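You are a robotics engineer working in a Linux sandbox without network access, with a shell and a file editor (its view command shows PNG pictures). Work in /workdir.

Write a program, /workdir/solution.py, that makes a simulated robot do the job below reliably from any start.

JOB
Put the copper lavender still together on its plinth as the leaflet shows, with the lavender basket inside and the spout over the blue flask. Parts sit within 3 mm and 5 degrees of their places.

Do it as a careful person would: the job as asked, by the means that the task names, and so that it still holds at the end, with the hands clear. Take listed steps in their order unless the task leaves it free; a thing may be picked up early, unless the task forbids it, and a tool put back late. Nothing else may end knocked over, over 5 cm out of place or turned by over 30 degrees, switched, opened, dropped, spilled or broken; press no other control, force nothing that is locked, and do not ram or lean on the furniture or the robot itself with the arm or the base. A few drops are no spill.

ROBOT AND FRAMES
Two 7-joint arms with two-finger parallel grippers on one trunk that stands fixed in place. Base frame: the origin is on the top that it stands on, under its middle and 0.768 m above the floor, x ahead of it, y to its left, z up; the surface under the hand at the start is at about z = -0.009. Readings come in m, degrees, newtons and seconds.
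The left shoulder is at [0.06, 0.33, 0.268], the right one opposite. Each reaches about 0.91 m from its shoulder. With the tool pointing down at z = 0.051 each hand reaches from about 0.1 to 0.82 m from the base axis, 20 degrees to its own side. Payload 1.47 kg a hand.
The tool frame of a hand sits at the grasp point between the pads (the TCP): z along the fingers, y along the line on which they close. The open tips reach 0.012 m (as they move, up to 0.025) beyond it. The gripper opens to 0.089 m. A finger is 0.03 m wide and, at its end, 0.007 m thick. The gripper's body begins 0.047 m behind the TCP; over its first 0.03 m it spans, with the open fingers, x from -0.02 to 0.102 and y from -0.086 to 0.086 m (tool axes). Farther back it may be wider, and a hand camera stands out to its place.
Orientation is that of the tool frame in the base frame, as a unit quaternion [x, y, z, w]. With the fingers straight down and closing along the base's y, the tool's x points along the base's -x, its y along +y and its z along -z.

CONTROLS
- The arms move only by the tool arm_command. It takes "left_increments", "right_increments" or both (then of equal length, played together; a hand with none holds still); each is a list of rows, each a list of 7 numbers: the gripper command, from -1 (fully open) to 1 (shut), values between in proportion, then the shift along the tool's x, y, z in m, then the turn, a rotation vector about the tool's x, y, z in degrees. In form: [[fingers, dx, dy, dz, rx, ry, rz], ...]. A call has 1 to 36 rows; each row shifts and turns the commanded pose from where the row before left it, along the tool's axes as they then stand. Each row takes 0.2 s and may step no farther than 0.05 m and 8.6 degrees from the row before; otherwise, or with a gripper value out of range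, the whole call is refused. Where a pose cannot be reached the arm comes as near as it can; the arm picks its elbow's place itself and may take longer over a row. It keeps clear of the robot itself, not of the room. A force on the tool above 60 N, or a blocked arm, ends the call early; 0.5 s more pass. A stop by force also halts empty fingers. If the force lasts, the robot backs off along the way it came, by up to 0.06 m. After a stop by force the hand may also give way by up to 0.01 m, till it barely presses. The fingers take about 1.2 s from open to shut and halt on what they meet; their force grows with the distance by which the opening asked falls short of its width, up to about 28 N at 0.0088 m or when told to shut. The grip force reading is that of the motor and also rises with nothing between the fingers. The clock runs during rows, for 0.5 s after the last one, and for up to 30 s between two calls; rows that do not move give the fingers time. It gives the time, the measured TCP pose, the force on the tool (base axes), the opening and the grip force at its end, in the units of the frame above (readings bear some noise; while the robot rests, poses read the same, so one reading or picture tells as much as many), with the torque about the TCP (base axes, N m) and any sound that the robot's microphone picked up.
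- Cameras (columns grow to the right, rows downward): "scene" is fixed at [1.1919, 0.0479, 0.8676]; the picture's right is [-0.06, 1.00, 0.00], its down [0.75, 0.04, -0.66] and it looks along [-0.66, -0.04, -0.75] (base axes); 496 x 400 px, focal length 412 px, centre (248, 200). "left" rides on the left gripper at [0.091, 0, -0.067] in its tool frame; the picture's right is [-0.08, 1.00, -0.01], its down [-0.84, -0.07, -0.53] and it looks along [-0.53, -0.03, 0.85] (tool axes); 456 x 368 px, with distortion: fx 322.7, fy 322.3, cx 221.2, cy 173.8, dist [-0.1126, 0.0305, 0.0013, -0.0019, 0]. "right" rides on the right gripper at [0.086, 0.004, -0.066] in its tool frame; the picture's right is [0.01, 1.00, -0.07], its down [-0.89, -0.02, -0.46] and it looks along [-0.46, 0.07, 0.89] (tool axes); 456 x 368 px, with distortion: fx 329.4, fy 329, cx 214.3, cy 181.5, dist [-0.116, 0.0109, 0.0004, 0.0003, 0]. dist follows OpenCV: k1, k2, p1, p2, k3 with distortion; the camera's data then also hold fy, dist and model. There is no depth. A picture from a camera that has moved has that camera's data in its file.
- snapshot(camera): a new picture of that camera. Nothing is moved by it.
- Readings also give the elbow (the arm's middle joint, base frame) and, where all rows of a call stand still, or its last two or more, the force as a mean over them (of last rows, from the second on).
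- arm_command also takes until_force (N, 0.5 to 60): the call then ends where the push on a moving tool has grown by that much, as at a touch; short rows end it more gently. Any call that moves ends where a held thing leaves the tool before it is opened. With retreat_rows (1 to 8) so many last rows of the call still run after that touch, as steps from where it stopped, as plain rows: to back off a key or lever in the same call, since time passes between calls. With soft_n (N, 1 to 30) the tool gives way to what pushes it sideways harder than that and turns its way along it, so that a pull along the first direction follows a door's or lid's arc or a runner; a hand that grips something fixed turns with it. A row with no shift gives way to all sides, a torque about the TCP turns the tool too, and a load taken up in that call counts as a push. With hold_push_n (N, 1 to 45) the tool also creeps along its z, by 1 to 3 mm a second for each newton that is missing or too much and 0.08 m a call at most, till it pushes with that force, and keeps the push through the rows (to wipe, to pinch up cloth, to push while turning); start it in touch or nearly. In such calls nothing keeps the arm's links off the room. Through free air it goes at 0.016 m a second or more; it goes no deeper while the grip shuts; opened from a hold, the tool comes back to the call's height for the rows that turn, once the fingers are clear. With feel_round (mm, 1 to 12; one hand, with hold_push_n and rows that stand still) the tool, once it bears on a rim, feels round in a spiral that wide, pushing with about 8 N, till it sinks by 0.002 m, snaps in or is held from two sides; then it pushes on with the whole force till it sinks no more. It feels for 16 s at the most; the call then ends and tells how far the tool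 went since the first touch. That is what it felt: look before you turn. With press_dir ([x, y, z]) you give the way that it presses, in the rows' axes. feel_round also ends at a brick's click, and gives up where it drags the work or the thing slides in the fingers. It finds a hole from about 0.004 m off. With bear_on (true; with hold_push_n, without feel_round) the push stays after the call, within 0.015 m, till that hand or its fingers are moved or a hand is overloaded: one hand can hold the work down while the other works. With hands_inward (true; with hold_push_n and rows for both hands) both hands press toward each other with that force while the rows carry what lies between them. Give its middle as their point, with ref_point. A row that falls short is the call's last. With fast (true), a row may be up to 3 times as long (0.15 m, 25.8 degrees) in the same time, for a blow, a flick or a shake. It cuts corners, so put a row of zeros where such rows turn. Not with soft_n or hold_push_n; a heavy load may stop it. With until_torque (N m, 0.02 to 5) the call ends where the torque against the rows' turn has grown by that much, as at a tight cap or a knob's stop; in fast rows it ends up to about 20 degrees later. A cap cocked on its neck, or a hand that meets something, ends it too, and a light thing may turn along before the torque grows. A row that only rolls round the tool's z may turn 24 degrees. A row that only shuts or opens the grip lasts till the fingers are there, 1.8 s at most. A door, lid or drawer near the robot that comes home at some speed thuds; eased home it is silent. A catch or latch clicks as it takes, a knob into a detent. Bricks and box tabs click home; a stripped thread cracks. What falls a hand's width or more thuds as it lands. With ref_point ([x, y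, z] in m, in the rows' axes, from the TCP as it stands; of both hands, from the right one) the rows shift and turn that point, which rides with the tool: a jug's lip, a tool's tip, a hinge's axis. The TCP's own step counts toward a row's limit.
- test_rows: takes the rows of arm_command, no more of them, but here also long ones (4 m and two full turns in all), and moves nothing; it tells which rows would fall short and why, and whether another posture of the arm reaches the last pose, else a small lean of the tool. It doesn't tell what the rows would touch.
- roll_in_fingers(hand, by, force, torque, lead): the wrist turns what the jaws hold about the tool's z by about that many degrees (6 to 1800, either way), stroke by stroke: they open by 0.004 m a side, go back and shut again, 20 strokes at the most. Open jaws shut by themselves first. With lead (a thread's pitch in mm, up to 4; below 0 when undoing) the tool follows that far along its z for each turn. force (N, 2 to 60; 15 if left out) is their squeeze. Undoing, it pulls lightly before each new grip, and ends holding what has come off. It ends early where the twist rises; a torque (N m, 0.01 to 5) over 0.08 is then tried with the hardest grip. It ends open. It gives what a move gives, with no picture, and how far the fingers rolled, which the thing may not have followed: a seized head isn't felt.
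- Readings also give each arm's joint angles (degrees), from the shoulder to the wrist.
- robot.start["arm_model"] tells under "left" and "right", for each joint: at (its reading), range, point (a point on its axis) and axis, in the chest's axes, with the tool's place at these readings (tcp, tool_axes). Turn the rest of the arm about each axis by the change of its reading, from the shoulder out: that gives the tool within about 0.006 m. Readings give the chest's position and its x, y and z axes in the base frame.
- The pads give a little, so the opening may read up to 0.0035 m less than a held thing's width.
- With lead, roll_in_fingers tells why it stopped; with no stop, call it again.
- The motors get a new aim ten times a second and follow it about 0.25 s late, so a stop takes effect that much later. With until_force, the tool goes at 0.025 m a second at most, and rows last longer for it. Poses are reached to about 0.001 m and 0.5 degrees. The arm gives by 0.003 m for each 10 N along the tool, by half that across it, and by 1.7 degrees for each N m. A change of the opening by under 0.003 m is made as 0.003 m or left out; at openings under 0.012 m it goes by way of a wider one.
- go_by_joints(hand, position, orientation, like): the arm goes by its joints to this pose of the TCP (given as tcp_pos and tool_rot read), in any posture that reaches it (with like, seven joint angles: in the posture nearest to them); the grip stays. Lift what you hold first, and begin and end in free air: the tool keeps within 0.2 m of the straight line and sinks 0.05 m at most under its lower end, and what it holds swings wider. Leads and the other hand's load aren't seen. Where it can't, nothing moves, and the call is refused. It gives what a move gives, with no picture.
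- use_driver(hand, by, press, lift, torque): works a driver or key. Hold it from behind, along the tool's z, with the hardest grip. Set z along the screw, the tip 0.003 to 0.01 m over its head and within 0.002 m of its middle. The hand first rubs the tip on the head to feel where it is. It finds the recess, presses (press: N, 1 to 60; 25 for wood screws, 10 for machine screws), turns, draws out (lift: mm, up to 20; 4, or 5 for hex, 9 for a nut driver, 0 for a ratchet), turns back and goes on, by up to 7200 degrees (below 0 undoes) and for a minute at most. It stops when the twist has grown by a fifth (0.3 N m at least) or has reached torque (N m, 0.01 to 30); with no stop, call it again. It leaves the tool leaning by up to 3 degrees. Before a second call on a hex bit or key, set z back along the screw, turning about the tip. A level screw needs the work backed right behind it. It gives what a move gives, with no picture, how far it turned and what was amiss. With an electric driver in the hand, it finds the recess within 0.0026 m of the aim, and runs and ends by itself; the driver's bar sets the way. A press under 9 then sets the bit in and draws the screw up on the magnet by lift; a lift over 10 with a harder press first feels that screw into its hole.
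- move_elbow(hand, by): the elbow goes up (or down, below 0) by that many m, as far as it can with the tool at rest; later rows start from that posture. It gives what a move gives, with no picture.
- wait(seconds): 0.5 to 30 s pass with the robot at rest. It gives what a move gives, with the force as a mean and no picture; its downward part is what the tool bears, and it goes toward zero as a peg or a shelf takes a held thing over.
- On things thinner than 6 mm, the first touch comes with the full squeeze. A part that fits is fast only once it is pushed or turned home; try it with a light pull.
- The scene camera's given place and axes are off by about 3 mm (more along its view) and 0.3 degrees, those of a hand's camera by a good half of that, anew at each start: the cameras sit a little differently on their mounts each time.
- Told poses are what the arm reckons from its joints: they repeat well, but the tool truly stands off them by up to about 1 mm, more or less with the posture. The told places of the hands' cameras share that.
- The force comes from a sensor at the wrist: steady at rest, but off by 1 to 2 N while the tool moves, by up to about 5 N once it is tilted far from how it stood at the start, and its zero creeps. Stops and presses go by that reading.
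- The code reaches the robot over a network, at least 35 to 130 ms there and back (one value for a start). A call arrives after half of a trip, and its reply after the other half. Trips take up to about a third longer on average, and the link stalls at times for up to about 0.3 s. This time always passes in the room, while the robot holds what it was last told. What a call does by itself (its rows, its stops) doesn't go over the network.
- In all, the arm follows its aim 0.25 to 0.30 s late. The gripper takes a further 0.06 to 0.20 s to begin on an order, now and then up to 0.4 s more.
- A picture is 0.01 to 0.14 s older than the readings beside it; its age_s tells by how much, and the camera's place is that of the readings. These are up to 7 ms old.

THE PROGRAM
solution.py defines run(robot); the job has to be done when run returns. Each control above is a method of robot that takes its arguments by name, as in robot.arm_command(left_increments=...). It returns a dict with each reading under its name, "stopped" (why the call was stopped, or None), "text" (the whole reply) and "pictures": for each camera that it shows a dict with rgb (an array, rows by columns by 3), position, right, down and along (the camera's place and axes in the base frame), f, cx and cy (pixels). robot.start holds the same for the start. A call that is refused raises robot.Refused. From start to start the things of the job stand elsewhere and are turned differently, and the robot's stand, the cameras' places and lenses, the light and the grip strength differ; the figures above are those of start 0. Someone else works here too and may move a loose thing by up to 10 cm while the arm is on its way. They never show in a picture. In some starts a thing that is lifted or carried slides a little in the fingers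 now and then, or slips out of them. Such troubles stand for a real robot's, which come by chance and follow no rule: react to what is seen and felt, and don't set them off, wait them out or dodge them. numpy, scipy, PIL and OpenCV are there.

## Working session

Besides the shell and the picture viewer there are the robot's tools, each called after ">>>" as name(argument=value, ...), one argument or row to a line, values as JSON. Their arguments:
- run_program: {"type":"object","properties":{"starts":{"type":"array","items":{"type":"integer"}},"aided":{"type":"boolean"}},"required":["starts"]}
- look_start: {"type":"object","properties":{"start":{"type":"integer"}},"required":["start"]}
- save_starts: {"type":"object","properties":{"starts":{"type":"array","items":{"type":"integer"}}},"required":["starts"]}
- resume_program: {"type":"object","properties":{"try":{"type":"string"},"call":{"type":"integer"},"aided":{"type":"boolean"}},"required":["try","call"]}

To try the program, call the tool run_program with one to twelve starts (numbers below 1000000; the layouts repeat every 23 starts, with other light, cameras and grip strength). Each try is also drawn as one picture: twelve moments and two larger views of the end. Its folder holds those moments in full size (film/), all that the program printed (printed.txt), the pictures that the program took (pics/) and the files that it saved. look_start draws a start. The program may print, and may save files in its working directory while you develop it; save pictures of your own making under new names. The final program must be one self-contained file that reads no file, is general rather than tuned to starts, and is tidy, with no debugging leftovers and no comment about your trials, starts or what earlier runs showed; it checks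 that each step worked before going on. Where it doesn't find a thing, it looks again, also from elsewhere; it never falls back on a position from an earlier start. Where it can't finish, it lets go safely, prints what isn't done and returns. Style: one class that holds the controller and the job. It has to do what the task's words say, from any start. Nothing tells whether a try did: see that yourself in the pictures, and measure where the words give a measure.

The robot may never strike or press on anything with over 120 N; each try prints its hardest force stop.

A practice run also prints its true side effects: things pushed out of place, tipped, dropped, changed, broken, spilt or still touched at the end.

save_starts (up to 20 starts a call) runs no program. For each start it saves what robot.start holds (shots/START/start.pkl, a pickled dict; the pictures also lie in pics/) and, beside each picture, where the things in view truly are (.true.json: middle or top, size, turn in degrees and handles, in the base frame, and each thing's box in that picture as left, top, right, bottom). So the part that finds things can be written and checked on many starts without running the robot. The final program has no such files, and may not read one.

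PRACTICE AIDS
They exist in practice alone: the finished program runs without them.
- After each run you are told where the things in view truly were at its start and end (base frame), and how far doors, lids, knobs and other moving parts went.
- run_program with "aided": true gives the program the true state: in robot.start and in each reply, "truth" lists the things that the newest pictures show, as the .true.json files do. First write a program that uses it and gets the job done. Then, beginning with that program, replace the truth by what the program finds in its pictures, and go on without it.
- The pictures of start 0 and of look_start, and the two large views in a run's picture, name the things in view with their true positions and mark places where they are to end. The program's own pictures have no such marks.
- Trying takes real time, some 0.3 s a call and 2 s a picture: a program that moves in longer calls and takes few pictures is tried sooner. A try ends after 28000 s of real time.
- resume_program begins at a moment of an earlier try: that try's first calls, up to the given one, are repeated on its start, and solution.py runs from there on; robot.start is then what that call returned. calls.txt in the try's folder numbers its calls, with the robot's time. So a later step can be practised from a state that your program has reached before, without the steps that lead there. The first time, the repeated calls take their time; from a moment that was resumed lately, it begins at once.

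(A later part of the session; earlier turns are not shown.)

```bash
cd /workdir && cat src/30_arm.py src/40_class.py
```

```text
# ---------------------------------------------------------------- arms

FULL_OPENING = 0.089
RELEASE = 0.007
FINGERS_DOWN = frame(axes=np.diag([-1.0, 1.0, -1.0]))
JOINT_LOW = np.array([-150, -85, -120, 34, -150, -75, -163])
JOINT_HIGH = np.array([150, 100, 120, 166, 150, 150, 163])
MAST = [(0, 0, 0.05, 0.07)] + [(-0.16 * up, 0, 0.1 + up, 0.025) for up in np.arange(0, 0.8, 0.03)]


def hand_attitude(heading, lean):
    """Fingers down and the camera facing the heading; lean tips the fingers that way."""
    return turn("z", heading) @ turn("y", -lean) @ FINGERS_DOWN


def arm_from(model, chest, hand):
    points = moved(chest, model["point"])
    return SimpleNamespace(
        at=np.array(model["at"]), points=points, shoulder=points[0],
        axes=unit(np.array(model["axis"])) @ chest[:3, :3].T,
        tool=chest @ frame(model["tcp"], Rotation.from_matrix(model["tool_axes"]).as_matrix().T),
        mirror=np.array([-1, 1, -1, 1, -1, 1, -1]) if hand == "left" else np.ones(7))


def forward(arm, joints):
    """Tool poses, joint points and joint axes for rows of joint angles."""
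    angles = np.radians(np.atleast_2d(joints) - arm.at)
    turned, shift = np.tile(np.eye(3), (len(angles), 1, 1)), np.zeros((len(angles), 3))
    points, axes = [], []
    for point, axis, angle in zip(arm.points, arm.axes, angles.T[..., None, None]):
        points.append(turned @ point + shift)
        axes.append(turned @ axis)
        cross = np.cross(np.eye(3), axis)
        turned = turned @ (np.eye(3) + np.sin(angle) * cross + (1 - np.cos(angle)) * (cross @ cross))
        shift = points[-1] - turned @ point
    motion = np.tile(np.eye(4), (len(angles), 1, 1))
    motion[:, :3, :3], motion[:, :3, 3] = turned, shift
    return motion @ arm.tool, np.stack(points, 1), np.stack(axes, 1)


def solve(arm, tools, seed=None):
    """Joint angles with the elbow up for tool poses, and which poses are reached."""
    tools = np.asarray(tools)
    joints = np.tile([0.0, 10, 0, 110, 0, 60, 0], (len(tools), 1))
    if seed is None:
        wrist = tools[:, :3, 3] - 0.247 * tools[:, :3, 2] - arm.shoulder
        joints[:, 0] = np.degrees(np.arctan2(wrist[:, 1], wrist[:, 0]))
        heading = np.degrees(np.arctan2(-tools[:, 0, 1], tools[:, 1, 1]))
        joints[:, 6] = (joints[:, 0] - heading) % 360 - 180
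        joints *= arm.mirror
    else:
        joints[:] = seed
    busy = np.arange(len(tools))
    for _ in range(18):
        reached, points, axes = forward(arm, joints[busy])
        twist = tools[busy, :3, :3] @ reached[:, :3, :3].transpose(0, 2, 1)
        miss = np.hstack([tools[busy, :3, 3] - reached[:, :3, 3],
                          0.3 * Rotation.from_matrix(twist).as_rotvec()])
        rates = np.concatenate([np.cross(axes, reached[:, None, :3, 3] - points), 0.3 * axes], 2)
        square = rates.transpose(0, 2, 1) @ rates + 2e-4 * np.eye(6)
        step = np.degrees(rates @ np.linalg.solve(square, miss[..., None]))[..., 0]
        step *= 20 / np.abs(step).max(1, keepdims=True).clip(20)
        unsolved = np.linalg.norm(miss, axis=1) > 1e-4
        busy = busy[unsolved]
        joints[busy] = np.clip(joints[busy] + step[unsolved], JOINT_LOW, JOINT_HIGH)
        if not len(busy):
            break
    return joints, ~np.isin(np.arange(len(tools)), busy)


def strain(joints):
    """A cost for postures that are twisted, folded up or stretched out."""
    _, lift, swivel, elbow, roll, _, spin = np.moveaxis(joints, -1, 0)
    return ((spin / 150) ** 4 + (roll / 90) ** 2 + (swivel / 70) ** 2
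            + (np.maximum(55 - elbow, 0) / 15) ** 2 + (np.maximum(elbow - 152, 0) / 10) ** 2
            + (np.maximum(-50 - lift, 0) / 25) ** 2)


def arm_balls(arm, joints):
    """Balls (x, y, z, radius) round the links: 4 upper arm, 8 forearm, then wrist and hand."""
    tools, points, axes = forward(arm, joints)
    shoulder, elbow, wrist = points[:, 0], points[:, 3], points[:, 4]
    forearm = axes[:, 4] * np.sum((elbow - wrist) * axes[:, 4], 1, keepdims=True)
    balls = [(shoulder + share * (elbow - shoulder), 0.075) for share in (0.25, 0.5, 0.75, 1)]
    balls += [(wrist + share * forearm, 0.058) for share in np.linspace(1, 0.125, 8)]
    balls += [(wrist, 0.07)]
    balls += [(tools[:, :3, 3] - back * tools[:, :3, 2], 0.052) for back in (0.26, 0.22, 0.18)]
    return np.stack([np.c_[centre, np.full(len(centre), radius)] for centre, radius in balls], 1)


def ball_gap(points, balls):
    """The distance from each point to the nearest of the balls."""
    squared = (np.sum(points ** 2, -1)[..., None] - 2 * points @ balls[:, :3].T
               + np.sum(balls[:, :3] ** 2, 1))
    return (np.sqrt(np.abs(squared)) - balls[:, 3]).min(-1)


def backed(tool, distance):
    return tool @ frame((0, 0, -distance))


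def lifted(pose, height):
    return frame(UP * height) @ pose


class Mishap(Exception):
    """A step did not work out; the text tells what was seen or felt."""


class StillBuilder:
    """Drives the robot and does the job."""

    def __init__(self, robot):
        self.robot = robot
        self.reading = robot.start
        chest = frame(self.reading["chest position"], np.array(self.reading["chest axes"]).T)
        self.arms = {hand: arm_from(robot.start["arm_model"][hand], chest, hand) for hand in HANDS}
        self.fingers = dict.fromkeys(HANDS, -1.0)
        self.mount_fix = {camera: np.eye(4) for camera in (*HANDS, "scene")}
        self.mounts = {}
        self.scale = np.ones(2)
        self.poses = {}
        self.placed = []
        self.held = None

    # ------------------------------------------------------------ controller

    def tool(self, hand):
        return frame(self.reading[hand + "_tcp_pos"],
                     Rotation.from_quat(self.reading[hand + "_tool_rot"]).as_matrix())

    def opening(self, hand):
        return self.reading[hand + "_gripper_width"]

    def joints(self, hand):
        return np.array(self.reading[hand + "_joint angles"])

    def wrench(self, hand):
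        return np.r_[self.reading[hand + "_contact_force"], self.reading[hand + "_moment"]]

    def send(self, hand, rows, **options):
        """Plays rows of shifts and turns; tells whether they were stopped."""
        rows = [[self.fingers[hand], *map(float, row)] for row in rows]
        for first in range(0, len(rows), 36):
            self.reading = self.robot.arm_command(
                **{hand + "_increments": rows[first:first + 36]}, **options)
            if self.held and self.held.hand == hand:
                self.check_hold()
            if self.reading["stopped"]:
                return True
        return False

    def check_hold(self):
        held = self.held
        if ("left the tool" in (self.reading["stopped"] or "")
                or self.opening(held.hand) < 0.4 * held.width):
            self.poses[held.name] = self.tool(held.hand) @ held.grip
            self.held = None
            raise Mishap(f"the {held.name} slipped out of the fingers")

    def drive(self, hand, tools, pace=0.04, **options):
        """Takes the tool through the poses, at most pace a row; tells whether it was stopped."""
        rows, here = [], self.tool(hand)
        for there in tools:
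            shift = there[:3, 3] - here[:3, 3]
            rotvec = Rotation.from_matrix(here[:3, :3].T @ there[:3, :3]).as_rotvec(degrees=True)
            count = int(max(np.linalg.norm(shift) / pace, np.linalg.norm(rotvec) / 8.4)) + 1
            for k in range(count):
                axes = here[:3, :3] @ Rotation.from_rotvec(rotvec * k / count, degrees=True).as_matrix()
                rows.append(np.r_[shift @ axes, rotvec] / count)
            here = there
        return self.send(hand, rows, **options)

    def rest(self, hand):
        """Stands still for a moment and gives the mean force and torque."""
        self.send(hand, np.zeros((2, 6)))
        return self.wrench(hand)

    def set_fingers(self, hand, opening):
        self.fingers[hand] = float(np.clip(1 - 2 * opening / FULL_OPENING, -1, 1))

    def settle_at(self, hand, tool):
        """Trims the tool onto a pose close by."""
        for _ in range(4):
            here = self.tool(hand)
            if np.linalg.norm((here - tool)[:3, 3]) < 0.3 * MM and angle_between(here, tool) < 0.25:
                return
            self.drive(hand, [tool], pace=0.01)

    def go_by_joints(self, hand, tool, joints):
        self.reading = self.robot.go_by_joints(
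            hand=hand, position=tool[:3, 3].tolist(), like=joints.tolist(),
            orientation=Rotation.from_matrix(tool[:3, :3]).as_quat().tolist())

    def travel(self, hand, tool):
        """Takes a hand through free air to a pose, clear of all that is known."""
        tools, joints = self.route(hand, tool)
        if self.drive(hand, tools, pace=0.049):
            raise Mishap(f"the {hand} arm was stopped on its way")
        planned_elbow = forward(self.arms[hand], joints)[1][0, 3]
        astray = np.linalg.norm(planned_elbow - self.reading[hand + "_elbow"]) > 0.05
        if astray or not self.arrived(hand, tool):
            try:
                self.go_by_joints(hand, tool, joints)
            except self.robot.Refused:
                pass
        if not self.arrived(hand, tool):
            raise Mishap(f"the {hand} hand did not reach its pose")

    def arrived(self, hand, tool):
        here = self.tool(hand)
        return np.linalg.norm((here - tool)[:3, 3]) < 4 * MM and angle_between(here, tool) < 2

    def park(self, hand):
        side = 1 if hand == "left" else -1
        tool = frame((0.32, 0.52 * side, 0.42)) @ hand_attitude(180 + 35 * side, 0)
        if not self.arrived(hand, tool):
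            self.travel(hand, tool)

    def snapshot(self, camera):
        return self.make_view(camera, self.robot.snapshot(camera=camera)["pictures"][camera])

    # ------------------------------------------------------------ planning

    def points_of(self, name, pose):
        return moved(pose @ self.size_of(name), SKINS[name][0])

    def on_station(self, place):
        """The upright pose at a place given in the station's nominal mm."""
        return self.poses["station"] @ frame(moved(self.size_of("station"), place))

    def table_height(self):
        return self.on_station(BOARD.low)[2, 3]

    def surroundings(self, hand, without=None):
        """What a hand has to keep clear of: the things as points and the robot as balls."""
        skipped = (without, self.held and self.held.name)
        points = np.vstack([self.points_of(name, pose) for name, pose in self.poses.items()
                            if name not in skipped])
        other = HANDS[hand == "left"]
        fixed = MAST + [(*arm.shoulder[:2], height, 0.07) for arm in self.arms.values()
                        for height in np.arange(0, 0.3, 0.04)]
        balls = np.vstack([fixed, arm_balls(self.arms[other], self.joints(other))[0],
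                           [*moved(self.tool(other), (0.02, 0, -0.07)), 0.12]])
        return SimpleNamespace(tree=cKDTree(points), balls=balls)

    def gaps(self, hand, tools, joints, opening, around, load=None, far=0.04):
        """For each pose, how far the hand, its load and the arm are from anything, up to far."""
        tools = np.asarray(tools)
        points = hand_skin(round(opening / MM))
        if load is not None:
            points = np.vstack([points, load])
        points = points @ tools[:, :3, :3].transpose(0, 2, 1) + tools[:, None, :3, 3]
        links = arm_balls(self.arms[hand], joints)
        centres, radii = links[..., :3], links[..., 3]
        return np.min(np.broadcast_arrays(
            far, around.tree.query(points, distance_upper_bound=far)[0].min(1),
            points[..., 2].min(1) - self.table_height(),
            ball_gap(points[:, ::5], around.balls).min(1) / 2,
            (around.tree.query(centres, distance_upper_bound=0.12)[0] - radii).min(1) / 2,
            (ball_gap(centres, around.balls) - radii)[:, 6:].min(1) / 2), axis=0)

    def raised(self, hand, tool, joints, height):
        """The pose and joints nearest to these with the TCP at least that high."""
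        if tool[2, 3] >= height:
            return tool, joints
        arm = self.arms[hand]
        inward = unit((arm.shoulder - tool[:3, 3]) * [1, 1, 0])
        tools = [frame(UP * (height - tool[2, 3]) + inward * pull) @ tool
                 for pull in sorted(np.arange(-0.2, 0.3, 0.02), key=abs)]
        solved, reached = solve(arm, tools, joints)
        best = np.argmin(np.where(reached, strain(solved) + 0.3 * np.arange(len(tools)), np.inf))
        return (tools[best], solved[best]) if reached[best] else (tool, joints)

    def leg(self, hand, start, end):
        """Poses a row apart between two (pose, joints), on a straight line if the arm can."""
        arm, (here, first), (there, last) = self.arms[hand], start, end
        pace, spin = (0.03, 7.0) if self.held else (0.042, 8.0)
        curve_poses = forward(arm, np.linspace(first, last, 9))[0]
        turned = sum(map(angle_between, curve_poses, curve_poses[1:]))
        count = int(max(np.linalg.norm((there - here)[:3, 3]) / pace, turned / spin)) + 1
        joints = np.linspace(first, last, count + 1)[1:]
        tools = forward(arm, joints)[0]
        tools[-1] = there
        straight = tools.copy()
        straight[:, :3, 3] = np.linspace(here[:3, 3], there[:3, 3], count + 1)[1:]
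        solved, reached = solve(arm, straight, joints)
        return (straight, solved) if reached.all() else (tools, joints)

    def route(self, hand, tool):
        """The lowest clear way to a pose, and the joints at its end."""
        (joints,), (reached,) = solve(self.arms[hand], [tool])
        if not reached:
            raise Mishap(f"a pose is out of the {hand} hand's reach")
        start, end = (self.tool(hand), self.joints(hand)), (tool, joints)
        around, load = self.surroundings(hand), None
        opening = max(self.opening(hand), (1 - self.fingers[hand]) * FULL_OPENING / 2)
        if self.held and self.held.hand == hand:
            load = self.points_of(self.held.name, self.held.grip)[::3]
        ends = np.array([start[0], tool])
        end_gaps = self.gaps(hand, ends, [start[1], joints], opening, around, load)
        best = (-np.inf, None)
        for height in np.arange(ends[:, 2, 3].min(), 0.52, 0.035):
            stops = [start, self.raised(hand, *start, height), self.raised(hand, *end, height), end]
            legs = [self.leg(hand, a, b) for a, b in zip(stops, stops[1:]) if a[0] is not b[0]]
            tools, postures = (np.concatenate(column) for column in zip(*legs))
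            from_ends = np.linalg.norm(tools[:, None, :3, 3] - ends[:, :3, 3], axis=2)
            wanted = np.minimum((end_gaps + 0.15 * from_ends - 0.004).min(1), 0.022)
            margin = np.min(self.gaps(hand, tools, postures, opening, around, load, 0.025) - wanted)
            best = max(best, (margin, tools), key=lambda option: option[0])
            if margin > 0:
                break
        if best[0] < -0.015:
            raise Mishap(f"no clear way was found for the {hand} hand")
        return best[1], joints

    def look(self, target, distance, lean, hands=HANDS, unlike=()):
        """A picture of a point from a hand, from another side than the views in unlike."""
        attitudes = grid(np.arange(0, 360, 20), lean + np.array([-30, -15, 0, 15]), (1, 1.25, 1.6))
        options = []
        for hand in hands:
            tools = np.array([hand_attitude(heading, tip) for heading, tip, _ in attitudes])
            cameras = tools @ self.mounts[hand]
            eyes = target - distance * attitudes[:, 2:] * cameras[:, :3, 2]
            tools[:, :3, 3] = eyes - cameras[:, :3, 3]
            joints, reached = solve(self.arms[hand], tools)
            cost = (strain(joints) + np.abs(attitudes[:, 1] - lean) / 25 + 4 * attitudes[:, 2]
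                    + np.abs(joints - self.joints(hand)).max(1) / 150)
            for view in unlike:
                likeness = cameras[:, :3, 2] @ unit(target - view.pose[:3, 3])
                cost += np.maximum(45 - np.degrees(np.arccos(likeness.clip(-1, 1))), 0) / 8
            around = self.surroundings(hand)
            options += [(cost[k], hand, tools[k], joints[k], eyes[k], around)
                        for k in np.flatnonzero(reached & (tools[:, 2, 3] > 0.15))]
        for _, hand, tool, joints, eye, around in sorted(options, key=lambda option: option[0]):
            sight = np.linspace(eye, target + 0.075 * unit(eye - target), 12)
            if (around.tree.query(sight)[0].min() > 0.01
                    and self.gaps(hand, [tool], joints, FULL_OPENING, around)[0] > 0.025):
                self.set_fingers(hand, FULL_OPENING)
                self.travel(hand, tool)
                self.rest(hand)
                return self.snapshot(hand)
        raise Mishap("no place was found to look from")

    def grasps_of(self, name):
        """All grasps of a part: the tool's pose in the part's frame, the widths and a cost."""
        wide, high = self.scale * MM
        for family in PARTS[name].grips:
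            width = family.width * wide
            leans = np.r_[0:25:5, 30:family.lean + 1:10, family.lean]
            leans = np.unique(np.outer(leans[leans <= family.lean], (-1, 1)))
            for yaw, lean, side in grid(family.yaws or np.arange(0, 360, 15), leans,
                                        (-1, 1) if family.at[1] else (1,)):
                sine, cosine = np.sin(np.radians(lean)), np.cos(np.radians(lean))
                lacking = family.floor - (family.height - family.depth * cosine - 15.5 * abs(sine))
                aside = np.clip(lacking / max(abs(sine), 1e-6), 0, 8) * np.sign(lean)
                height = family.height + max(lacking - abs(aside * sine), 0)
                tool = (frame((family.at[0] * wide, 0, height * high)) @ hand_attitude(yaw, lean)
                        @ frame((-aside * MM, side * family.at[1] * wide,
                                 family.depth * MM - finger_tip(width))))
                yield SimpleNamespace(
                    tool=tool, width=width, wide=min(width + family.spare * MM, FULL_OPENING),
                    cost=family.cost + abs(lean) / 15 + abs(aside) / 6)

    def choose_grasp(self, name, goals, hover):
        """The best hand, grasp and goal to take a part from where it is to one of the goals."""
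        grasps = list(self.grasps_of(name))
        offsets = np.array([grasp.tool for grasp in grasps])
        picks, puts = self.poses[name] @ offsets, np.array(goals) @ offsets[:, None]
        options = []
        for hand in HANDS:
            cost = (np.array([grasp.cost for grasp in grasps])
                    + self.reach_cost(hand, picks) + self.reach_cost(hand, lifted(picks, 0.03))
                    + 0.3 * self.reach_cost(hand, backed(picks, 0.07)))
            usable = np.flatnonzero(np.isfinite(cost))
            if len(usable):
                cost = (cost[usable, None] + self.reach_cost(hand, puts[usable])
                        + self.reach_cost(hand, lifted(puts[usable], hover)))
                options += [(cost[i, k], hand, usable[i], k) for i, k in np.argwhere(np.isfinite(cost))]
        around = {hand: self.surroundings(hand, without=name) for hand in HANDS}
        known = {}

        def crowding(hand, tool, opening):
            key = (hand, round(opening, 3), *tool[:3].round(3).flat)
            if key not in known:
                tools = [tool, backed(tool, 0.03), backed(tool, 0.07)]
                gap = self.gaps(hand, tools, solve(self.arms[hand], tools)[0], opening,
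                                around[hand], far=0.02)
                known[key] = np.sum(0.02 / gap - 1) / 1.5 if gap.min() > 2.5 * MM else np.inf
            return known[key]

        best = SimpleNamespace(cost=np.inf)
        for cost, hand, i, k in sorted(options):
            if cost > best.cost or len(known) > (250 if best.cost < np.inf else 2500):
                break
            cost += crowding(hand, picks[i], grasps[i].wide)
            if cost < best.cost:
                cost += crowding(hand, puts[i, k], grasps[i].width + RELEASE)
            if cost < best.cost:
                best = SimpleNamespace(cost=cost, hand=hand, grasp=grasps[i], goal=goals[k])
        return best

    def reach_cost(self, hand, tools):
        """The arm's strain at each of an array of poses; infinite where it does not reach."""
        flat = tools.reshape(-1, 4, 4)
        _, first, back = np.unique(flat.round(4) + 0.0, axis=0, return_index=True, return_inverse=True)
        joints, reached = solve(self.arms[hand], flat[first])
        return np.where(reached, strain(joints) / 2, np.inf)[back].reshape(tools.shape[:-2])
```

```bash
cd /workdir && cat src/41_seeing.py src/45_job.py dev/hooks.py dev/aid.py dev/build.py dev/util.py
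```

```text
    # ------------------------------------------------------------ seeing

    def make_view(self, camera, picture):
        axes = np.array([picture["right"], picture["down"], picture["along"]]).T
        told = frame(picture["position"], Rotation.from_matrix(axes).as_matrix())
        rgb = picture["rgb"]
        return SimpleNamespace(
            camera=camera, told=told, pose=told @ self.mount_fix[camera],
            focal=np.array([picture["f"], picture.get("fy", picture["f"])]),
            centre=np.array([picture["cx"], picture["cy"]]) - 0.5,
            dist=picture.get("dist", np.zeros(5)), size=np.array(rgb.shape[1::-1]),
            edges=edge_field(rgb), colours=log_colours(rgb), slack=np.zeros(3),
            hands=[(self.tool(hand), self.opening(hand)) for hand in HANDS])

    def size_of(self, name):
        """The matrix that takes a model's nominal mm to metres."""
        wide, high = (1, 1) if name == "leaflet" else self.scale
        return np.diag([wide * MM, wide * MM, high * MM, 1])

    def unhidden(self, view, points, poses):
        """Which points are in the picture and not behind a hand or one of the posed things."""
        eye = view.pose[:3, 3]
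        shown = in_frame(view, project(view, points))
        for hand, (tool, opening) in zip(HANDS, view.hands):
            boxes = hand_boxes(opening)[3 if hand == view.camera else 0:]
            local, local_eye = moved(inverse(tool), points), moved(inverse(tool), eye)
            enter, leave = ray_span(boxes[:, None, 0] - MM, boxes[:, None, 1] + MM,
                                    local, local_eye - local)
            shown &= ~np.any(enter < np.minimum(leave, 1), 0)
        for name, pose in poses.items():
            back = inverse(pose @ self.size_of(name))
            shown[shown] = ~hidden_by(SHAPES[name], moved(back, points[shown]), moved(back, eye))
        return shown

    def seen_outline(self, view, name, poses, spacing=3.0):
        """The visible outline of a thing as points and tangents in its own model."""
        model = poses[name] @ self.size_of(name)
        eye = moved(inverse(model), view.pose[:3, 3])
        step = spacing * np.linalg.norm(eye - [0, 0, 40]) / view.focal[0]
        points, tangents, outward = outline(SHAPES[name], eye, step)
        shown = self.unhidden(view, moved(model, points + 0.7 * outward), poses)
        shown &= np.abs(np.sum(tangents * unit(eye - points), 1)) < 0.95
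        return points[shown], tangents[shown]

    def drawn(self, view, name, pose, points, tangents):
        """An outline's points in the base frame, their pixels and their normals in the picture."""
        model = pose @ self.size_of(name)
        places = moved(model, points)
        pixels = project(view, places)
        ahead = unit(project(view, moved(model, points + 0.1 * tangents)) - pixels)
        return places, pixels, ahead[:, ::-1] * [1, -1]

    def fit(self, views, guesses, spreads=(4, 2.5, 1.5, 1, 0.8), anchors=(), slack=0.3 * MM,
            calibrate=False):
        """Lays the outlines of things on the edges of several pictures at once.

        guesses maps a name to (pose, doubt), doubt being the 6 x 6 covariance of a shift and
        a turn about the thing's middle. Anchors are things that stay where they are known to
        be, and each camera may stand off its place by about slack. With calibrate, the size of
        the kit and the cameras' mounts are fitted too. Gives the poses and, for each thing, the
        share of its outline that lies on an edge.
        """
        poses = {**self.poses, **{name: pose for name, (pose, _) in guesses.items()}}
        blocks = {name: doubt for name, (_, doubt) in guesses.items()}
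        blocks.update({k: np.eye(3) * slack ** 2 for k in range(len(views))})
        if calibrate:
            blocks["scale"] = np.eye(2) * 0.04 ** 2
            for camera in {view.camera for view in views}:
                loose = 2 if camera == "scene" else 1
                blocks[camera] = doubt_of(1.5 * loose, 2 * loose, 0.2 * loose, 0.2 * loose)
        ends = np.cumsum([len(block) for block in blocks.values()])
        slot = {key: slice(end - len(block), end) for (key, block), end in zip(blocks.items(), ends)}
        prior, total = np.zeros((ends[-1], ends[-1])), np.zeros(ends[-1])
        for key, block in blocks.items():
            prior[slot[key], slot[key]] = inverse(block)

        def place_cameras():
            for k, view in enumerate(views):
                view.slack = total[slot[k]].copy()
                view.pose = frame(view.slack) @ view.told @ self.mount_fix[view.camera]

        place_cameras()
        for stage, spread in enumerate(spreads):
            if stage % 2 == 0:
                lines = {(k, name): self.seen_outline(view, name, poses)
                         for k, view in enumerate(views) for name in (*guesses, *anchors)}
            for _ in range(3):
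                stiffness, pull = prior.copy(), -prior @ total
                support = {name: [np.zeros(1)] for name in (*guesses, *anchors)}
                for (k, name), (points, tangents) in lines.items():
                    if len(points) < 5:
                        continue
                    view, pose = views[k], poses[name]
                    places, pixels, normals = self.drawn(view, name, pose, points, tangents)
                    offset, trust = nearest_edges(view, pixels, normals, spread)
                    nudged = project(view, places + 1e-5 * np.eye(3)[:, None])
                    rate = np.sum((nudged - pixels) * normals, 2).T / 1e-5
                    rows = np.zeros((len(points), len(total)))
                    rows[:, slot[k]] = -rate
                    if name in guesses:
                        lever = places - self.middle(name, pose)
                        rows[:, slot[name]] = np.hstack([rate, np.cross(lever, rate)])
                    if calibrate:
                        stretch = (rate @ pose[:3, :3]) * points * MM
                        rows[:, slot["scale"]] = stretch @ [[1, 0], [1, 0], [0, 1]]
                        twist, axes = np.cross(places - view.pose[:3, 3], rate), view.pose[:3, :3]
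                        rows[:, slot[view.camera]] = -np.hstack([rate @ axes, twist @ axes])
                    weighted = rows.T * trust / spread ** 2
                    stiffness += weighted @ rows
                    pull += weighted @ offset
                    support[name].append(trust)
                step = np.linalg.solve(stiffness, pull)
                total += step
                for name in guesses:
                    shift, rotvec = step[slot[name]].reshape(2, 3)
                    pivot = self.middle(name, poses[name])
                    poses[name] = frame(shift) @ turn_about(pivot, rotvec) @ poses[name]
                if calibrate:
                    self.scale = self.scale + step[slot["scale"]]
                    for camera in {view.camera for view in views}:
                        shift, rotvec = step[slot[camera]].reshape(2, 3)
                        self.mount_fix[camera] @= frame(shift) @ turn_about(np.zeros(3), rotvec)
                place_cameras()
        return ({name: poses[name] for name in guesses},
                {name: np.concatenate(trusts).mean() for name, trusts in support.items()})

    def middle(self, name, pose):
        return moved(pose @ self.size_of(name), [0, 0, HEIGHT[name] / 2])

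    # ------------------------------------------------------------ handling

    def place_of(self, name):
        return self.on_station(PARTS[name].place)

    def pick(self, name, hand, grasp):
        """Takes a part, looking at it again on the way in."""
        views = []
        self.set_fingers(hand, grasp.wide)
        self.travel(hand, backed(self.poses[name] @ grasp.tool, 0.07))
        self.rest(hand)
        views.append(self.snapshot(hand))
        tool = self.poses[name] @ grasp.tool
        if self.drive(hand, [tool], pace=0.012):
            raise Mishap(f"the hand met something on its way to the {name}")
        self.settle_at(hand, tool)
        views.append(self.snapshot(hand))
        self.set_fingers(hand, 0)
        self.rest(hand)
        if abs(self.opening(hand) - grasp.width) > 4.5 * MM:
            raise Mishap(f"the fingers did not close on the {name} as they should")
        self.held = SimpleNamespace(name=name, hand=hand, width=self.opening(hand),
                                    grip=inverse(self.tool(hand)) @ self.poses[name])
        self.drive(hand, [lifted(self.tool(hand), 0.03)], pace=0.008)
        self.see_held()

    def see_held(self):
        held = self.held
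        self.rest(held.hand)
        tool, view = self.tool(held.hand), self.snapshot(held.hand)
        pose = tool @ held.grip
        spin = 8 if PARTS[held.name].keyed else 0.01
        poses, _ = self.fit([view], {held.name: (pose, doubt_of(1.5, 1.5, 1, spin))},
                            spreads=(8, 5, 3, 2, 1.2, 1), slack=0.01 * MM)
        held.grip = inverse(tool) @ poses[held.name]

    def lower(self, hand, tool, free):
        """Goes down towards a pose until the load bears on something; tells whether it does."""
        return self.drive(hand, [tool], pace=0.003, until_force=5)

    def put(self, goal, sink):
        held = self.held
        hand, name = held.hand, held.name
        self.travel(hand, lifted(goal, sink + 0.015) @ inverse(held.grip))
        self.see_held()
        self.settle_at(hand, lifted(goal, sink + 0.004) @ inverse(held.grip))
        free = self.rest(hand)
        self.snapshot(hand)
        self.lower(hand, lifted(goal, -0.008) @ inverse(held.grip), free)
        print('   short by', (self.tool(hand) @ held.grip - goal)[:3, 3] * 1000, self.wrench(hand) - free)
        self.snapshot(hand)
        self.poses[name] = self.tool(hand) @ held.grip
        self.held = None
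        self.set_fingers(hand, held.width + RELEASE)
        self.rest(hand)
        self.drive(hand, [backed(self.tool(hand), 0.05)], pace=0.012)

    def inspect(self, name, hands=HANDS):
        target = self.middle(name, self.poses[name])
        views = [self.look(target, 0.2, -25, hands)]
        views.append(self.look(target, 0.2, 5, [views[0].camera], views))
        spin = 5 if PARTS[name].keyed else 0.01
        poses, support = self.fit(views, {name: (self.poses[name], doubt_of(3, 2, 2, spin))})
        self.poses.update(poses)

    def nearer_hand(self, point):
        return min(HANDS, key=lambda hand: abs(np.linalg.norm((point - self.arms[hand].shoulder)[:2]) - 0.42))

    def install(self, name):
        spec = PARTS[name]
        hand = self.nearer_hand(self.poses[name][:3, 3])
        self.park(HANDS[hand == "left"])
        self.inspect(name, [hand])
        goal = self.place_of(name)
        goals = [goal] if spec.keyed else [goal @ turn("z", yaw) for yaw in range(0, 360, 15)]
        sink = spec.sink * MM * self.scale[1]
        plan = self.choose_grasp(name, goals, sink + 0.015)
        if plan.cost == np.inf:
            raise Mishap('no grasp')
        self.park(HANDS[plan.hand == "left"])
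        self.pick(name, plan.hand, plan.grasp)
        self.put(plan.goal, sink + (0.035 if name == "fire ring" else 0))
        self.inspect(name, [plan.hand])

    def unwind(self, hand):
        """Raises a hand and brings its arm into the posture that all plans start from."""
        self.mounts[hand] = inverse(self.tool(hand)) @ self.snapshot(hand).told
        tool, _ = self.raised(hand, self.tool(hand), self.joints(hand), 0.36)
        self.drive(hand, [tool])
        side = 1 if hand == "left" else -1
        tool = frame((0.32, 0.52 * side, 0.42)) @ hand_attitude(180 + 35 * side, 0)
        self.go_by_joints(hand, tool, solve(self.arms[hand], [tool])[0][0])

    def survey(self):
        for hand in HANDS:
            self.unwind(hand)
        views = [self.snapshot("scene")]
        self.find_station(views[0])
        close = []
        for hand, side in (("right", -1), ("left", 1)):
            for x, y in ((380, 30), (330, -150), (120, -110)):
                views.append(self.look(self.on_station((side * x, y, 0))[:3, 3], 0.42, -25, [hand]))
            own = []
            for x, lean in ((-20, -30), (-60, 0), (40, 0), (-20, 10)):
                own.append(self.look(self.on_station((x, 0, 40))[:3, 3], 0.25, lean, [hand], own))
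            close += own
            self.park(hand)
        poses, _ = self.fit(views + close, {"station": (self.poses["station"], doubt_of(10, 10, 0.01, 2))}, calibrate=True)
        self.poses.update(poses)

    def build(self):
        self.survey()
        for name in PARTS:
            self.install(name)
        for hand in HANDS:
            self.park(hand)


def run(robot):
    StillBuilder(robot).build()


# ---- development hooks
import pickle as _pk, time as _tm, traceback as _tb
np.set_printoptions(precision=2,suppress=True,linewidth=170)
_NAMES={'spirit burner':'burner','iron fire ring':'fire ring','copper boiler':'boiler','copper column':'column','lavender basket':'basket','onion dome':'dome','blue essence flask':'flask','cooling pot':'cooling pot','cooling coil':'coil','swan neck pipe':'pipe','still plinth':'station','leaflet':'leaflet'}
_T={}; _TAG=['']
def _tpose(n):
    t=_T[n]; P=frame(t['centre'])@turn('z',t['yaw'])
    if n=='leaflet': return P@frame([0,-t['size'][1]/2,-t['size'][2]/2])@turn('x',-LEAFLET_LEAN)
    return P@frame([-(t['size'][0]-t['size'][1])/2 if n=='cooling pot' else 0,0,-t['size'][2]/2])
def _upd(r):
    for t in r.get('truth') or []:
        if t['name'] in _NAMES: _T[_NAMES[t['name']]]=t
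def _err(self,n,P):
    if n not in _T: return ''
    t=_T[n]; c=moved(P@self.size_of(n),[22.27 if n=='cooling pot' else 0,0,HEIGHT[n]/2])
    return f"err {(c-t['centre'])*1000} tilt {tilt_of(P):.1f}/{t['tilt']}"+(f" dyaw {(yaw_of(P)-t['yaw']+180)%360-180:.1f}" if n=='station' or PARTS[n].keyed else '')
def _snapshot(self,camera):
    r=self.robot.snapshot(camera=camera); _upd(r); p=r['pictures'][camera]
    rec=dict(tag=_TAG[-1],camera=camera,pic=dict(p,rgb=cv2.imencode('.png',p['rgb'],[cv2.IMWRITE_PNG_COMPRESSION,1])[1]),truth=dict(_T),reading={k:v for k,v in self.reading.items() if k not in('pictures','truth','text')},
      poses=dict(self.poses),scale=self.scale.copy(),fix={k:v.copy() for k,v in self.mount_fix.items()},held=self.held and dict(vars(self.held)),placed=list(self.placed))
    with open('views.pkl','ab') as f: _pk.dump(rec,f)
    self._n=getattr(self,'_n',-1)+1
    return self.make_view(camera,p)
StillBuilder.snapshot=_snapshot
def _wrap(name,after=None):
    if not hasattr(StillBuilder,name): return
    f=getattr(StillBuilder,name)
    def g(self,*a,**k):
        _TAG.append(name+':'+(a[0] if a and isinstance(a[0],str) else self.held.name if self.held else '')); t0=_tm.process_time()
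        try: r=f(self,*a,**k)
        finally: tag=_TAG.pop()
        s=after and after(self,r,*a)
        if s is not None: print(f"[{self.reading['time']:.0f}s v{getattr(self,'_n',0)} cpu{_tm.process_time()-t0:.1f}] {tag} {s}",flush=True)
        return r
    setattr(StillBuilder,name,g)
def _off(self,n):
    d=inverse(self.place_of(n))@self.poses[n]
    return f" off {d[:3,3]*1000} tilt {tilt_of(d):.1f} yaw {yaw_of(d):.1f}" if np.linalg.norm(d[:3,3])<0.03 else f" at {self.poses[n][:3,3]*1000} tilt {tilt_of(self.poses[n]):.1f}"
_wrap('inspect',lambda s,r,n,*a:_err(s,n,s.poses[n])+_off(s,n))
_wrap('see_held',lambda s,r,*a:_err(s,s.held.name,s.tool(s.held.hand)@s.held.grip)+f" grip {s.held.grip[:3,3]*1000} {Rotation.from_matrix(FINGERS_DOWN[:3,:3]@s.held.grip[:3,:3]).as_euler('zyx',degrees=True)}")
_wrap('survey',lambda s,r:_err(s,'station',s.poses['station'])+f" scale {s.scale*100} fix {[s.mount_fix[h][:3,3]*1000 for h in HANDS]}")
_wrap('choose_grasp',lambda s,r,*a:f"cost {r.cost:.1f}"+(f" {r.hand} lean {180-tilt_of(r.grasp.tool):.0f} w {r.grasp.width*1000:.1f}" if r.cost<1e9 else ''))
_wrap('pick',lambda s,r,n,h,*a:f"w {s.opening(h)*1000:.1f}")
_wrap('put')
_wrap('go_by_joints',lambda s,r,h,*a:f"{s.joints(h)}")
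_mi=Mishap.__init__
def _mishap(self,*a): _mi(self,*a); print('   MISHAP',_TAG,*a,flush=True)
Mishap.__init__=_mishap
def _find_station(self,view):
    _upd(self.robot.start)
    self.poses={n:_tpose(n) for n in _T}
    self.scale=np.array([_T['station']['size'][0]/.316,_T['coil']['size'][2]/.1155])
StillBuilder.find_station=_find_station
import sys,glob
s=''.join(open(f).read() for f in sorted(glob.glob('/workdir/src/*.py')))
for a in sys.argv[1:]: s+=open(f'/workdir/dev/{a}.py').read()
compile(s,'solution.py','exec'); open('/workdir/solution.py','w').write(s); print(len(s.splitlines()),'lines')
import json,pickle,cv2,numpy as np,sys
sys.path.insert(0,'/workdir/dev')
from mont import mont
def truth(i):
    T={}
    for c in ['scene','left','right']:
        for t in json.load(open(f'/workdir/shots/{i}/pics/000_{c}.true.json'))['things']: T[t['name']]=t
    return T
def start(i): return pickle.load(open(f'/workdir/shots/{i}/start.pkl','rb'))
def loadpic(f):
    p=json.load(open(f[:-4]+'.json')); p['rgb']=cv2.imread(f)[:,:,::-1].copy(); return p
def proj(p,X):
    X=np.asarray(X,float); M=np.array([p['right'],p['down'],p['along']])
    c=(X-np.array(p['position']))@M.T
    x=c[...,0]/c[...,2]; y=c[...,1]/c[...,2]
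    if 'dist' in p:
        k1,k2,p1,p2,k3=p['dist']; r=x*x+y*y; g=1+k1*r+k2*r*r+k3*r**3
        x,y=x*g+2*p1*x*y+p2*(r+2*x*x),y*g+p1*(r+2*y*y)+2*p2*x*y
    return np.stack([p['f']*x+p['cx'],p.get('fy',p['f'])*y+p['cy']],-1)
def scales(T):
    return (T['still plinth']['size'][0]+T['swan neck pipe']['size'][0]+T['cooling pot']['size'][0])/(0.316+0.1475+0.1172),sum(T[n]['size'][2] for n in('cooling coil','swan neck pipe','still plinth','onion dome'))/(0.1155+0.1018+0.0896+0.077)
def side(p,base,sxy,sz,hw=60,z0=-10,z1=90,k=5,u=None):
    d=base-p['position']
    if u is None: u=np.array([d[1],-d[0],0]); u/=np.linalg.norm(u)
    xs=np.arange(-hw*k,hw*k)/k; zs=np.arange(z1*k,z0*k,-1)/k
    X=base+xs[None,:,None]*u*sxy/1000+zs[:,None,None]*np.array([0,0,sz/1000])
    q=(proj(p,X)-0.5).astype(np.float32)
    im=cv2.remap(p['rgb'][:,:,::-1],q[...,0],q[...,1],cv2.INTER_CUBIC); im=(255*(im/255.)**0.7).astype(np.uint8)
    g=im.copy()
    for x in range(-hw//10*10,hw,10): cv2.line(g,((x+hw)*k,0),((x+hw)*k,9999),(255,255,0),1); cv2.putText(im,str(x),((x+hw)*k,len(zs)-3),0,0.35,(0,255,0),1)
    for z in range(z0,z1,10): cv2.line(g,(0,(z1-z)*k),(9999,(z1-z)*k),(255,255,0),1); cv2.putText(im,str(z),(0,(z1-z)*k),0,0.35,(0,255,0),1)
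    return cv2.addWeighted(im,0.75,g,0.25,0)
def top(p,base,yaw,sxy,x0,x1,hw,k=3):
    a=np.radians(yaw); u=np.array([np.cos(a),np.sin(a),0]); v=np.array([-u[1],u[0],0])
    xs=np.arange(x0*k,x1*k)/k; ys=np.arange(hw*k,-hw*k,-1)/k
    X=base+(xs[None,:,None]*u+ys[:,None,None]*v)*sxy/1000
    q=(proj(p,X)-0.5).astype(np.float32)
    im=cv2.remap(p['rgb'][:,:,::-1],q[...,0],q[...,1],cv2.INTER_CUBIC); g=im.copy()
    for x in range(x0,x1,20): cv2.line(g,((x-x0)*k,0),((x-x0)*k,9999),(255,255,0),1); cv2.putText(im,str(x),((x-x0)*k,len(ys)-3),0,0.35,(0,255,0),1)
    for y in range(-hw,hw,20): cv2.line(g,(0,(hw-y)*k),(9999,(hw-y)*k),(255,255,0),1); cv2.putText(im,str(y),(0,(hw-y)*k),0,0.35,(0,255,0),1)
    return cv2.addWeighted(im,0.75,g,0.25,0)
```

```bash
cd /workdir && cat dev/tune.py dev/mont.py; cat runs/008_start12/printed.txt | head -80; ls runs/008_start12 runs/008_start12/film; cat shots/0/pics/000_scene.true.json | head -c 3000
```

```text
from util import *
src=''.join(open('/workdir/src/'+f).read() for f in('00_head.py','10_shapes.py','20_pictures.py'))+'class V:\n'+open('/workdir/src/41_seeing.py').read()
exec(src)
NAMES={'spirit burner':'burner','iron fire ring':'fire ring','copper boiler':'boiler','copper column':'column','lavender basket':'basket','onion dome':'dome','blue essence flask':'flask','cooling pot':'cooling pot','cooling coil':'coil','swan neck pipe':'pipe','still plinth':'station','leaflet':'leaflet'}
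def tpose(t):
    n=NAMES[t['name']]; P=frame(t['centre'])@turn('z',t['yaw'])
    if n=='leaflet': return P@frame([0,-t['size'][1]/2,-t['size'][2]/2])@turn('x',-LEAFLET_LEAN)
    return P@frame([-(t['size'][0]-t['size'][1])/2 if n=='cooling pot' else 0,0,-t['size'][2]/2])
def mk(T):
    v=V(); v.scale=np.array(scales(T)); v.mount_fix={c:np.eye(4) for c in('left','right','scene')}
    v.poses={NAMES[n]:tpose(t) for n,t in T.items() if n in NAMES}
    v.tool=lambda h:frame(v.r[h+'_tcp_pos'],Rotation.from_quat(v.r[h+'_tool_rot']).as_matrix()); v.opening=lambda h:v.r[h+'_gripper_width']
    return v
def overlay(v,view,names,poses,size=380,crop=True):
    P=[];W=[]
    for n in names:
        pts,tg=v.seen_outline(view,n,poses)
        if len(pts)<3: continue
        pl,px,nr=v.drawn(view,n,poses[n],pts,tg); P.append(px); W.append(nearest_edges(view,px,nr,0.8)[1])
    if not P: P=[np.array([[0,0],view.size])]; W=[np.zeros(2)]
    P=np.vstack(P); W=np.concatenate(W)
    lo,hi=(P.min(0)-8,P.max(0)+8) if crop else (np.zeros(2),view.size*1.)
    c=(lo+hi)/2; k=size/(hi-lo).max(); s=-1 if view.camera!='scene' else 1
    M=np.array([[s*k,0,size/2-s*k*c[0]],[0,s*k,size/2-s*k*c[1]]])
    im=cv2.warpAffine((255*(view.rgb[:,:,::-1]/255.)**0.75).astype(np.uint8),M,(size,size),flags=cv2.INTER_CUBIC)
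    for p,w in zip(P@M[:,:2].T+M[:,2],W): cv2.circle(im,tuple(np.int32(p*16)),14,(0,255,0) if w>0.4 else (255,0,255),-1,cv2.LINE_AA,4)
    return im
def sets():
    out=[]
    for st,run in((12,'007_start12'),(15,'005_start15')):
        v=mk(truth(st)); log=pickle.load(open(f'/workdir/runs/{run}/log.pkl','rb')); views=[]
        if st==15:
            S=start(15); v.r=S; M=inverse(v.tool('left'))@v.make_view('left',S['pictures']['left']).told; l2=[]
            for n,p in log[21:]:
                t=v.make_view('left',p).told@inverse(M); l2.append(('still plinth' if n[:2]=='pl' else n,'left',p,0,dict(S,left_tcp_pos=t[:3,3],left_tool_rot=Rotation.from_matrix(t[:3,:3]).as_quat())))
            log=l2+[(l[0][:-6],)+l[1:] for l in pickle.load(open('/workdir/runs/006_start15/log.pkl','rb')) if 'above' in l[0] and 'pipe' not in l[0]]
        for n,h,p,_,r in log:
            v.r=r; w=v.make_view(h,p); w.rgb=p['rgb']; w.name=NAMES[n]; views.append(w)
        out.append((v,views))
    return out
if __name__=='__main__':
    import time
    np.set_printoptions(precision=2,suppress=True,linewidth=160)
    ims=[]
    for v,views in sets():
        t0=time.time(); s0=v.scale.copy()
        g={n:(p,doubt_of(1,.5,.01,1)) for n,p in v.poses.items() if n!='leaflet'}
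        P,sup=v.fit(views,g,calibrate=True)
        print(time.time()-t0,s0*100,v.scale*100,[(m[:3,3]*1000,Rotation.from_matrix(m[:3,:3]).as_rotvec(degrees=True)) for m in v.mount_fix.values()][:2],np.std([w.slack for w in views],0)*1000)
        for n in P: print(n,(P[n]-v.poses[n])[:3,3]*1000,round(sup[n],2),end='; ')
        v.poses.update(P)
        if not ims: ims=[overlay(v,w,[w.name],v.poses,320) for w in views]
        else: ims+=[overlay(v,w,[w.name],v.poses,320) for w in [views[i] for i in(0,2,3,4,16,18)]]
    cv2.imwrite('/workdir/v/a.png',mont(ims,6))
import sys,cv2,numpy as np
def mont(ims,cols,scale=1,labels=None):
    out=[]
    for i,im in enumerate(ims):
        if scale!=1: im=cv2.resize(im,None,fx=scale,fy=scale,interpolation=cv2.INTER_CUBIC if scale>1 else cv2.INTER_AREA)
        else: im=im.copy()
        if labels: cv2.putText(im,str(labels[i]),(3,14),0,0.5,(0,0,0),3); cv2.putText(im,str(labels[i]),(3,14),0,0.5,(0,255,255),1)
        out.append(im)
    H=max(o.shape[0] for o in out); W=max(o.shape[1] for o in out)
    out=[cv2.copyMakeBorder(o,0,H-o.shape[0],0,W-o.shape[1],0) for o in out]
    while len(out)%cols: out.append(out[0]*0)
    return np.vstack([np.hstack(out[i:i+cols]) for i in range(0,len(out),cols)])
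if __name__=='__main__':
    fs=sys.argv[4:]
    cv2.imwrite(sys.argv[1],mont([cv2.imread(f) for f in fs],int(sys.argv[2]),float(sys.argv[3]),[f.split('/')[-1][:-4] for f in fs]))
[5s v0 cpu0.0] go_by_joints:left [-35.2 -27.2  -0.7 111.   -0.3  96.   -0.7]
[10s v1 cpu0.0] go_by_joints:right [-35.2 -27.1  -0.6 110.9  -0.4  96.1  -0.6]
[32s v7 cpu0.0] go_by_joints:right [ 39.8  24.3   1.4  91.5  -0.8  64.2 -38.7]
[62s v13 cpu0.0] go_by_joints:left [ 57.6  29.9  -0.5  86.8 -16.   65.9 -76. ]
[86s v16 cpu0.0] go_by_joints:left [-35.1 -27.2  -0.7 111.1  -0.3  95.9  -0.9]
[86s v16 cpu2.9] survey: err [0.37 0.07 1.85] tilt 0.0/0 dyaw 0.3 scale [99.26 92.56] fix [array([-2.12, -0.36,  0.13]), array([-0.52, -0.44, -3.1 ])]
[99s v17 cpu0.0] go_by_joints:left [  21.3   22.    -1.8  100.7   -4.3   55.1 -117.9]
[100s v18 cpu0.2] inspect:burner err [ 0.66 -0.82  1.9 ] tilt 0.2/0 at [651.71 188.22   7.84] tilt 0.2
[100s v18 cpu1.8] choose_grasp:burner cost 5.4 left lean 0 w 47.4
[118s v21 cpu0.1] see_held:burner err [1.42 0.4  4.02] tilt 0.5/0 grip [ 0.48 -0.31 25.54] [-44.89  -0.58   0.13]
[118s v21 cpu0.2] pick:burner w 47.2
[129s v22 cpu0.1] see_held:burner err [ 1.76 -0.73  4.99] tilt 0.5/1 grip [ 1.45 -0.67 24.79] [-44.89  -0.41  -0.3 ]
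   short by [1.03 0.41 3.78] [ 1.9  -0.5   0.3   0.06 -0.05  0.02]
[146s v26 cpu0.2] inspect:burner err [-0.9  -0.7   3.72] tilt 1.0/0 off [0.45 1.68 2.91] tilt 1.0 yaw 15.2
[153s v26 cpu0.0] go_by_joints:left [-35.9 -27.   -0.2 110.8  -0.1  96.1  -1.2]
[159s v26 cpu0.0] go_by_joints:right [ -2.8 -26.5   0.6 155.2  33.   43.9 -84.7]
[165s v28 cpu0.2] inspect:fire ring err [ 0.34 -1.14  1.98] tilt 2.4/0 at [ 417.51 -264.73    8.56] tilt 2.4
[165s v28 cpu2.0] choose_grasp:fire ring cost 0.7 right lean 0 w 5.9
[181s v31 cpu0.1] see_held:fire ring err [ 2.11 -0.48  2.97] tilt 1.2/1 grip [  2.02 -42.89  47.13] [119.79   1.17  -0.58]
[181s v31 cpu0.2] pick:fire ring w 6.0
[186s v32 cpu0.1] see_held:fire ring err [0.34 1.92 2.75] tilt 1.4/1 grip [  2.11 -42.37  47.27] [119.79   0.12   0.59]
   short by [-0.36  1.43  3.62] [-1.8   2.    0.5   0.1  -0.01 -0.1 ]
[205s v36 cpu0.2] inspect:fire ring err [-0.59  0.63  3.08] tilt 2.7/0 off [2.09 1.64 2.92] tilt 2.7 yaw -75.1
[218s v38 cpu0.2] inspect:boiler err [0.14 0.49 0.92] tilt 0.6/0 at [398.2  309.83   8.28] tilt 0.6
[218s v38 cpu0.3] choose_grasp:boiler cost 0.0 left lean 0 w 55.6
[232s v41 cpu0.1] see_held:boiler err [2.04 0.41 1.87] tilt 1.1/0 grip [ 1.49  0.1  77.87] [59.87  0.89  0.37]
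[232s v41 cpu0.2] pick:boiler w 55.6
[239s v41 cpu0.0] go_by_joints:left [45.7 34.9  0.8 78.6 -0.8 67.3  4.1]
[240s v42 cpu0.1] see_held:boiler err [ 1.88 -1.06  1.45] tilt 0.4/2 grip [ 1.24 -0.41 79.58] [59.88  0.71  0.06]
   short by [ 0.16 -0.85  0.36] [ 0.4   0.    1.1  -0.01  0.05  0.  ]
[257s v46 cpu0.3] inspect:boiler err [-0.53 -1.    2.03] tilt 1.4/0 off [-1.4   2.38  1.25] tilt 1.4 yaw 105.0
[264s v46 cpu0.0] go_by_joints:left [-35.2 -27.1  -0.6 111.   -0.4  96.   -0.9]
[269s v46 cpu0.0] go_by_joints:right [  3.6  15.8  -0.5 114.   -2.7  25.4   5.7]
[274s v48 cpu0.3] inspect:column err [ 0.76 -1.42  3.7 ] tilt 0.4/0 at [ 693.67 -295.23   10.89] tilt 0.4
[274s v48 cpu0.3] choose_grasp:column cost 0.0 right lean 0 w 56.0
[288s v51 cpu0.1] see_held:column err [-0.31 -0.54  0.58] tilt 1.0/0 grip [ 0.31  1.12 56.22] [179.81   1.31   0.54]
[288s v51 cpu0.2] pick:column w 55.6
[293s v52 cpu0.1] see_held:column err [ 0.64 -0.86  0.44] tilt 0.6/1 grip [ 0.71  1.44 55.86] [179.79   1.28   0.86]
   short by [0.58 0.02 1.95] [-0.3   0.1   1.6  -0.04 -0.03  0.01]
[310s v56 cpu0.2] inspect:column err [ 0.15 -0.18  2.83] tilt 0.4/0 off [-0.2   0.07  4.24] tilt 0.4 yaw -60.1
[314s v56 cpu0.0] go_by_joints:right [-35.2 -26.9  -0.6 110.8  -0.4  96.2  -0.8]
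[324s v57 cpu0.0] go_by_joints:left [ 15.6  20.6  -3.7 105.9 -23.4  49.7 -93. ]
[325s v58 cpu0.3] inspect:basket err [ 0.39 -1.58  0.94] tilt 2.0/0 at [677.9  345.48   7.69] tilt 2.0
[325s v58 cpu2.4] choose_grasp:basket cost inf
   MISHAP [''] no grasp
Traceback (most recent call last):
  File "solution.py", line 1085, in run
    StillBuilder(robot).build()
    ~~~~~~~~~~~~~~~~~~~~~~~~~^^
  File "solution.py", line 1079, in build
    self.install(name)
    ~~~~~~~~~~~~^^^^^^
  File "solution.py", line 1044, in install
    raise Mishap('no grasp')
<run_path>.Mishap: no grasp
runs/008_start12:
calls.txt
film
film.png
pics
printed.txt
solution.py
views.pkl

runs/008_start12/film:
00_0s.png
01_16s.png
02_37s.png
03_55s.png
04_77s.png
05_98s.png
06_134s.png
07_160s.png
08_189s.png
09_222s.png
10_278s.png
11_325s.png
{"time_s": 0.0, "things": [{"name": "spirit burner", "centre": [0.707, -0.016, 0.021], "size": [0.049, 0.049, 0.035], "yaw": -152.0, "tilt": 0, "foot_top_z": [0.003, 0.039], "box": [221, 274, 242, 296]}, {"name": "iron fire ring", "centre": [0.197, -0.057, 0.028], "size": [0.095, 0.095, 0.054], "yaw": -131.0, "tilt": 13, "foot_top_z": [-0.009, 0.065], "box": [217, 123, 249, 154]}, {"name": "copper boiler", "centre": [0.719, 0.331, 0.043], "size": [0.109, 0.107, 0.079], "yaw": -45.0, "tilt": 0, "foot_top_z": [0.003, 0.082], "box": [359, 271, 410, 318]}, {"name": "copper column", "centre": [0.381, -0.341, 0.036], "size": [0.058, 0.058, 0.066], "yaw": -176.0, "tilt": 0, "foot_top_z": [0.003, 0.069], "box": [114, 159, 139, 188]}, {"name": "lavender basket", "centre": [0.612, 0.275, 0.037], "size": [0.047, 0.047, 0.067], "yaw": -4.0, "tilt": 0, "foot_top_z": [0.003, 0.07], "box": [344, 242, 364, 267]}, {"name": "onion dome", "centre": [0.336, -0.128, 0.043], "size": [0.074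, 0.074, 0.079], "yaw": -48.0, "tilt": 0, "foot_top_z": [0.003, 0.082], "box": [191, 152, 217, 180]}, {"name": "blue essence flask", "centre": [0.63, -0.135, 0.021], "size": [0.039, 0.039, 0.049], "yaw": 126.0, "tilt": 20, "foot_top_z": [-0.01, 0.052], "box": [178, 246, 197, 264]}, {"name": "cooling pot", "centre": [0.264, -0.287, 0.04], "size": [0.12, 0.074, 0.074], "yaw": -44.0, "tilt": 0, "foot_top_z": [0.003, 0.077], "box": [140, 126, 174, 165]}, {"name": "cooling coil", "centre": [0.681, 0.225, 0.062], "size": [0.066, 0.063, 0.118], "yaw": -110.0, "tilt": 0, "foot_top_z": [0.003, 0.122], "box": [320, 251, 352, 295]}, {"name": "swan neck pipe", "centre": [0.606, -0.04, 0.059], "size": [0.151, 0.011, 0.104], "yaw": 47.0, "tilt": 0, "foot_top_z": [0.007, 0.111], "box": [204, 211, 247, 267]}, {"name": "leaflet", "centre": [0.431, 0.451, 0.124], "size": [0.42, 0.193, 0.265], "yaw": 27.0, "tilt": 0, "foot_top_z": [-0.009, 0.257], "box": [338, 84, 496, 283]}, {"name": "still plinth", "centre": [0.472, 0.046, 0.049], "size": [0.322, 0.137, 0.092], "yaw": 47.0, "tilt": 0, "foot_top_z": [0.003, 0.095], "box": [205, 167, 324, 262]}, {"name": "still parts board", "centre": [0.508, 0.013, 0.032], "size": [0.879, 0.332, 0.081], "yaw": 47.0, "tilt": 0, "foot_top_z": [-0.009, 0.072], "box": [109, 122, 429, 394]}]}
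```

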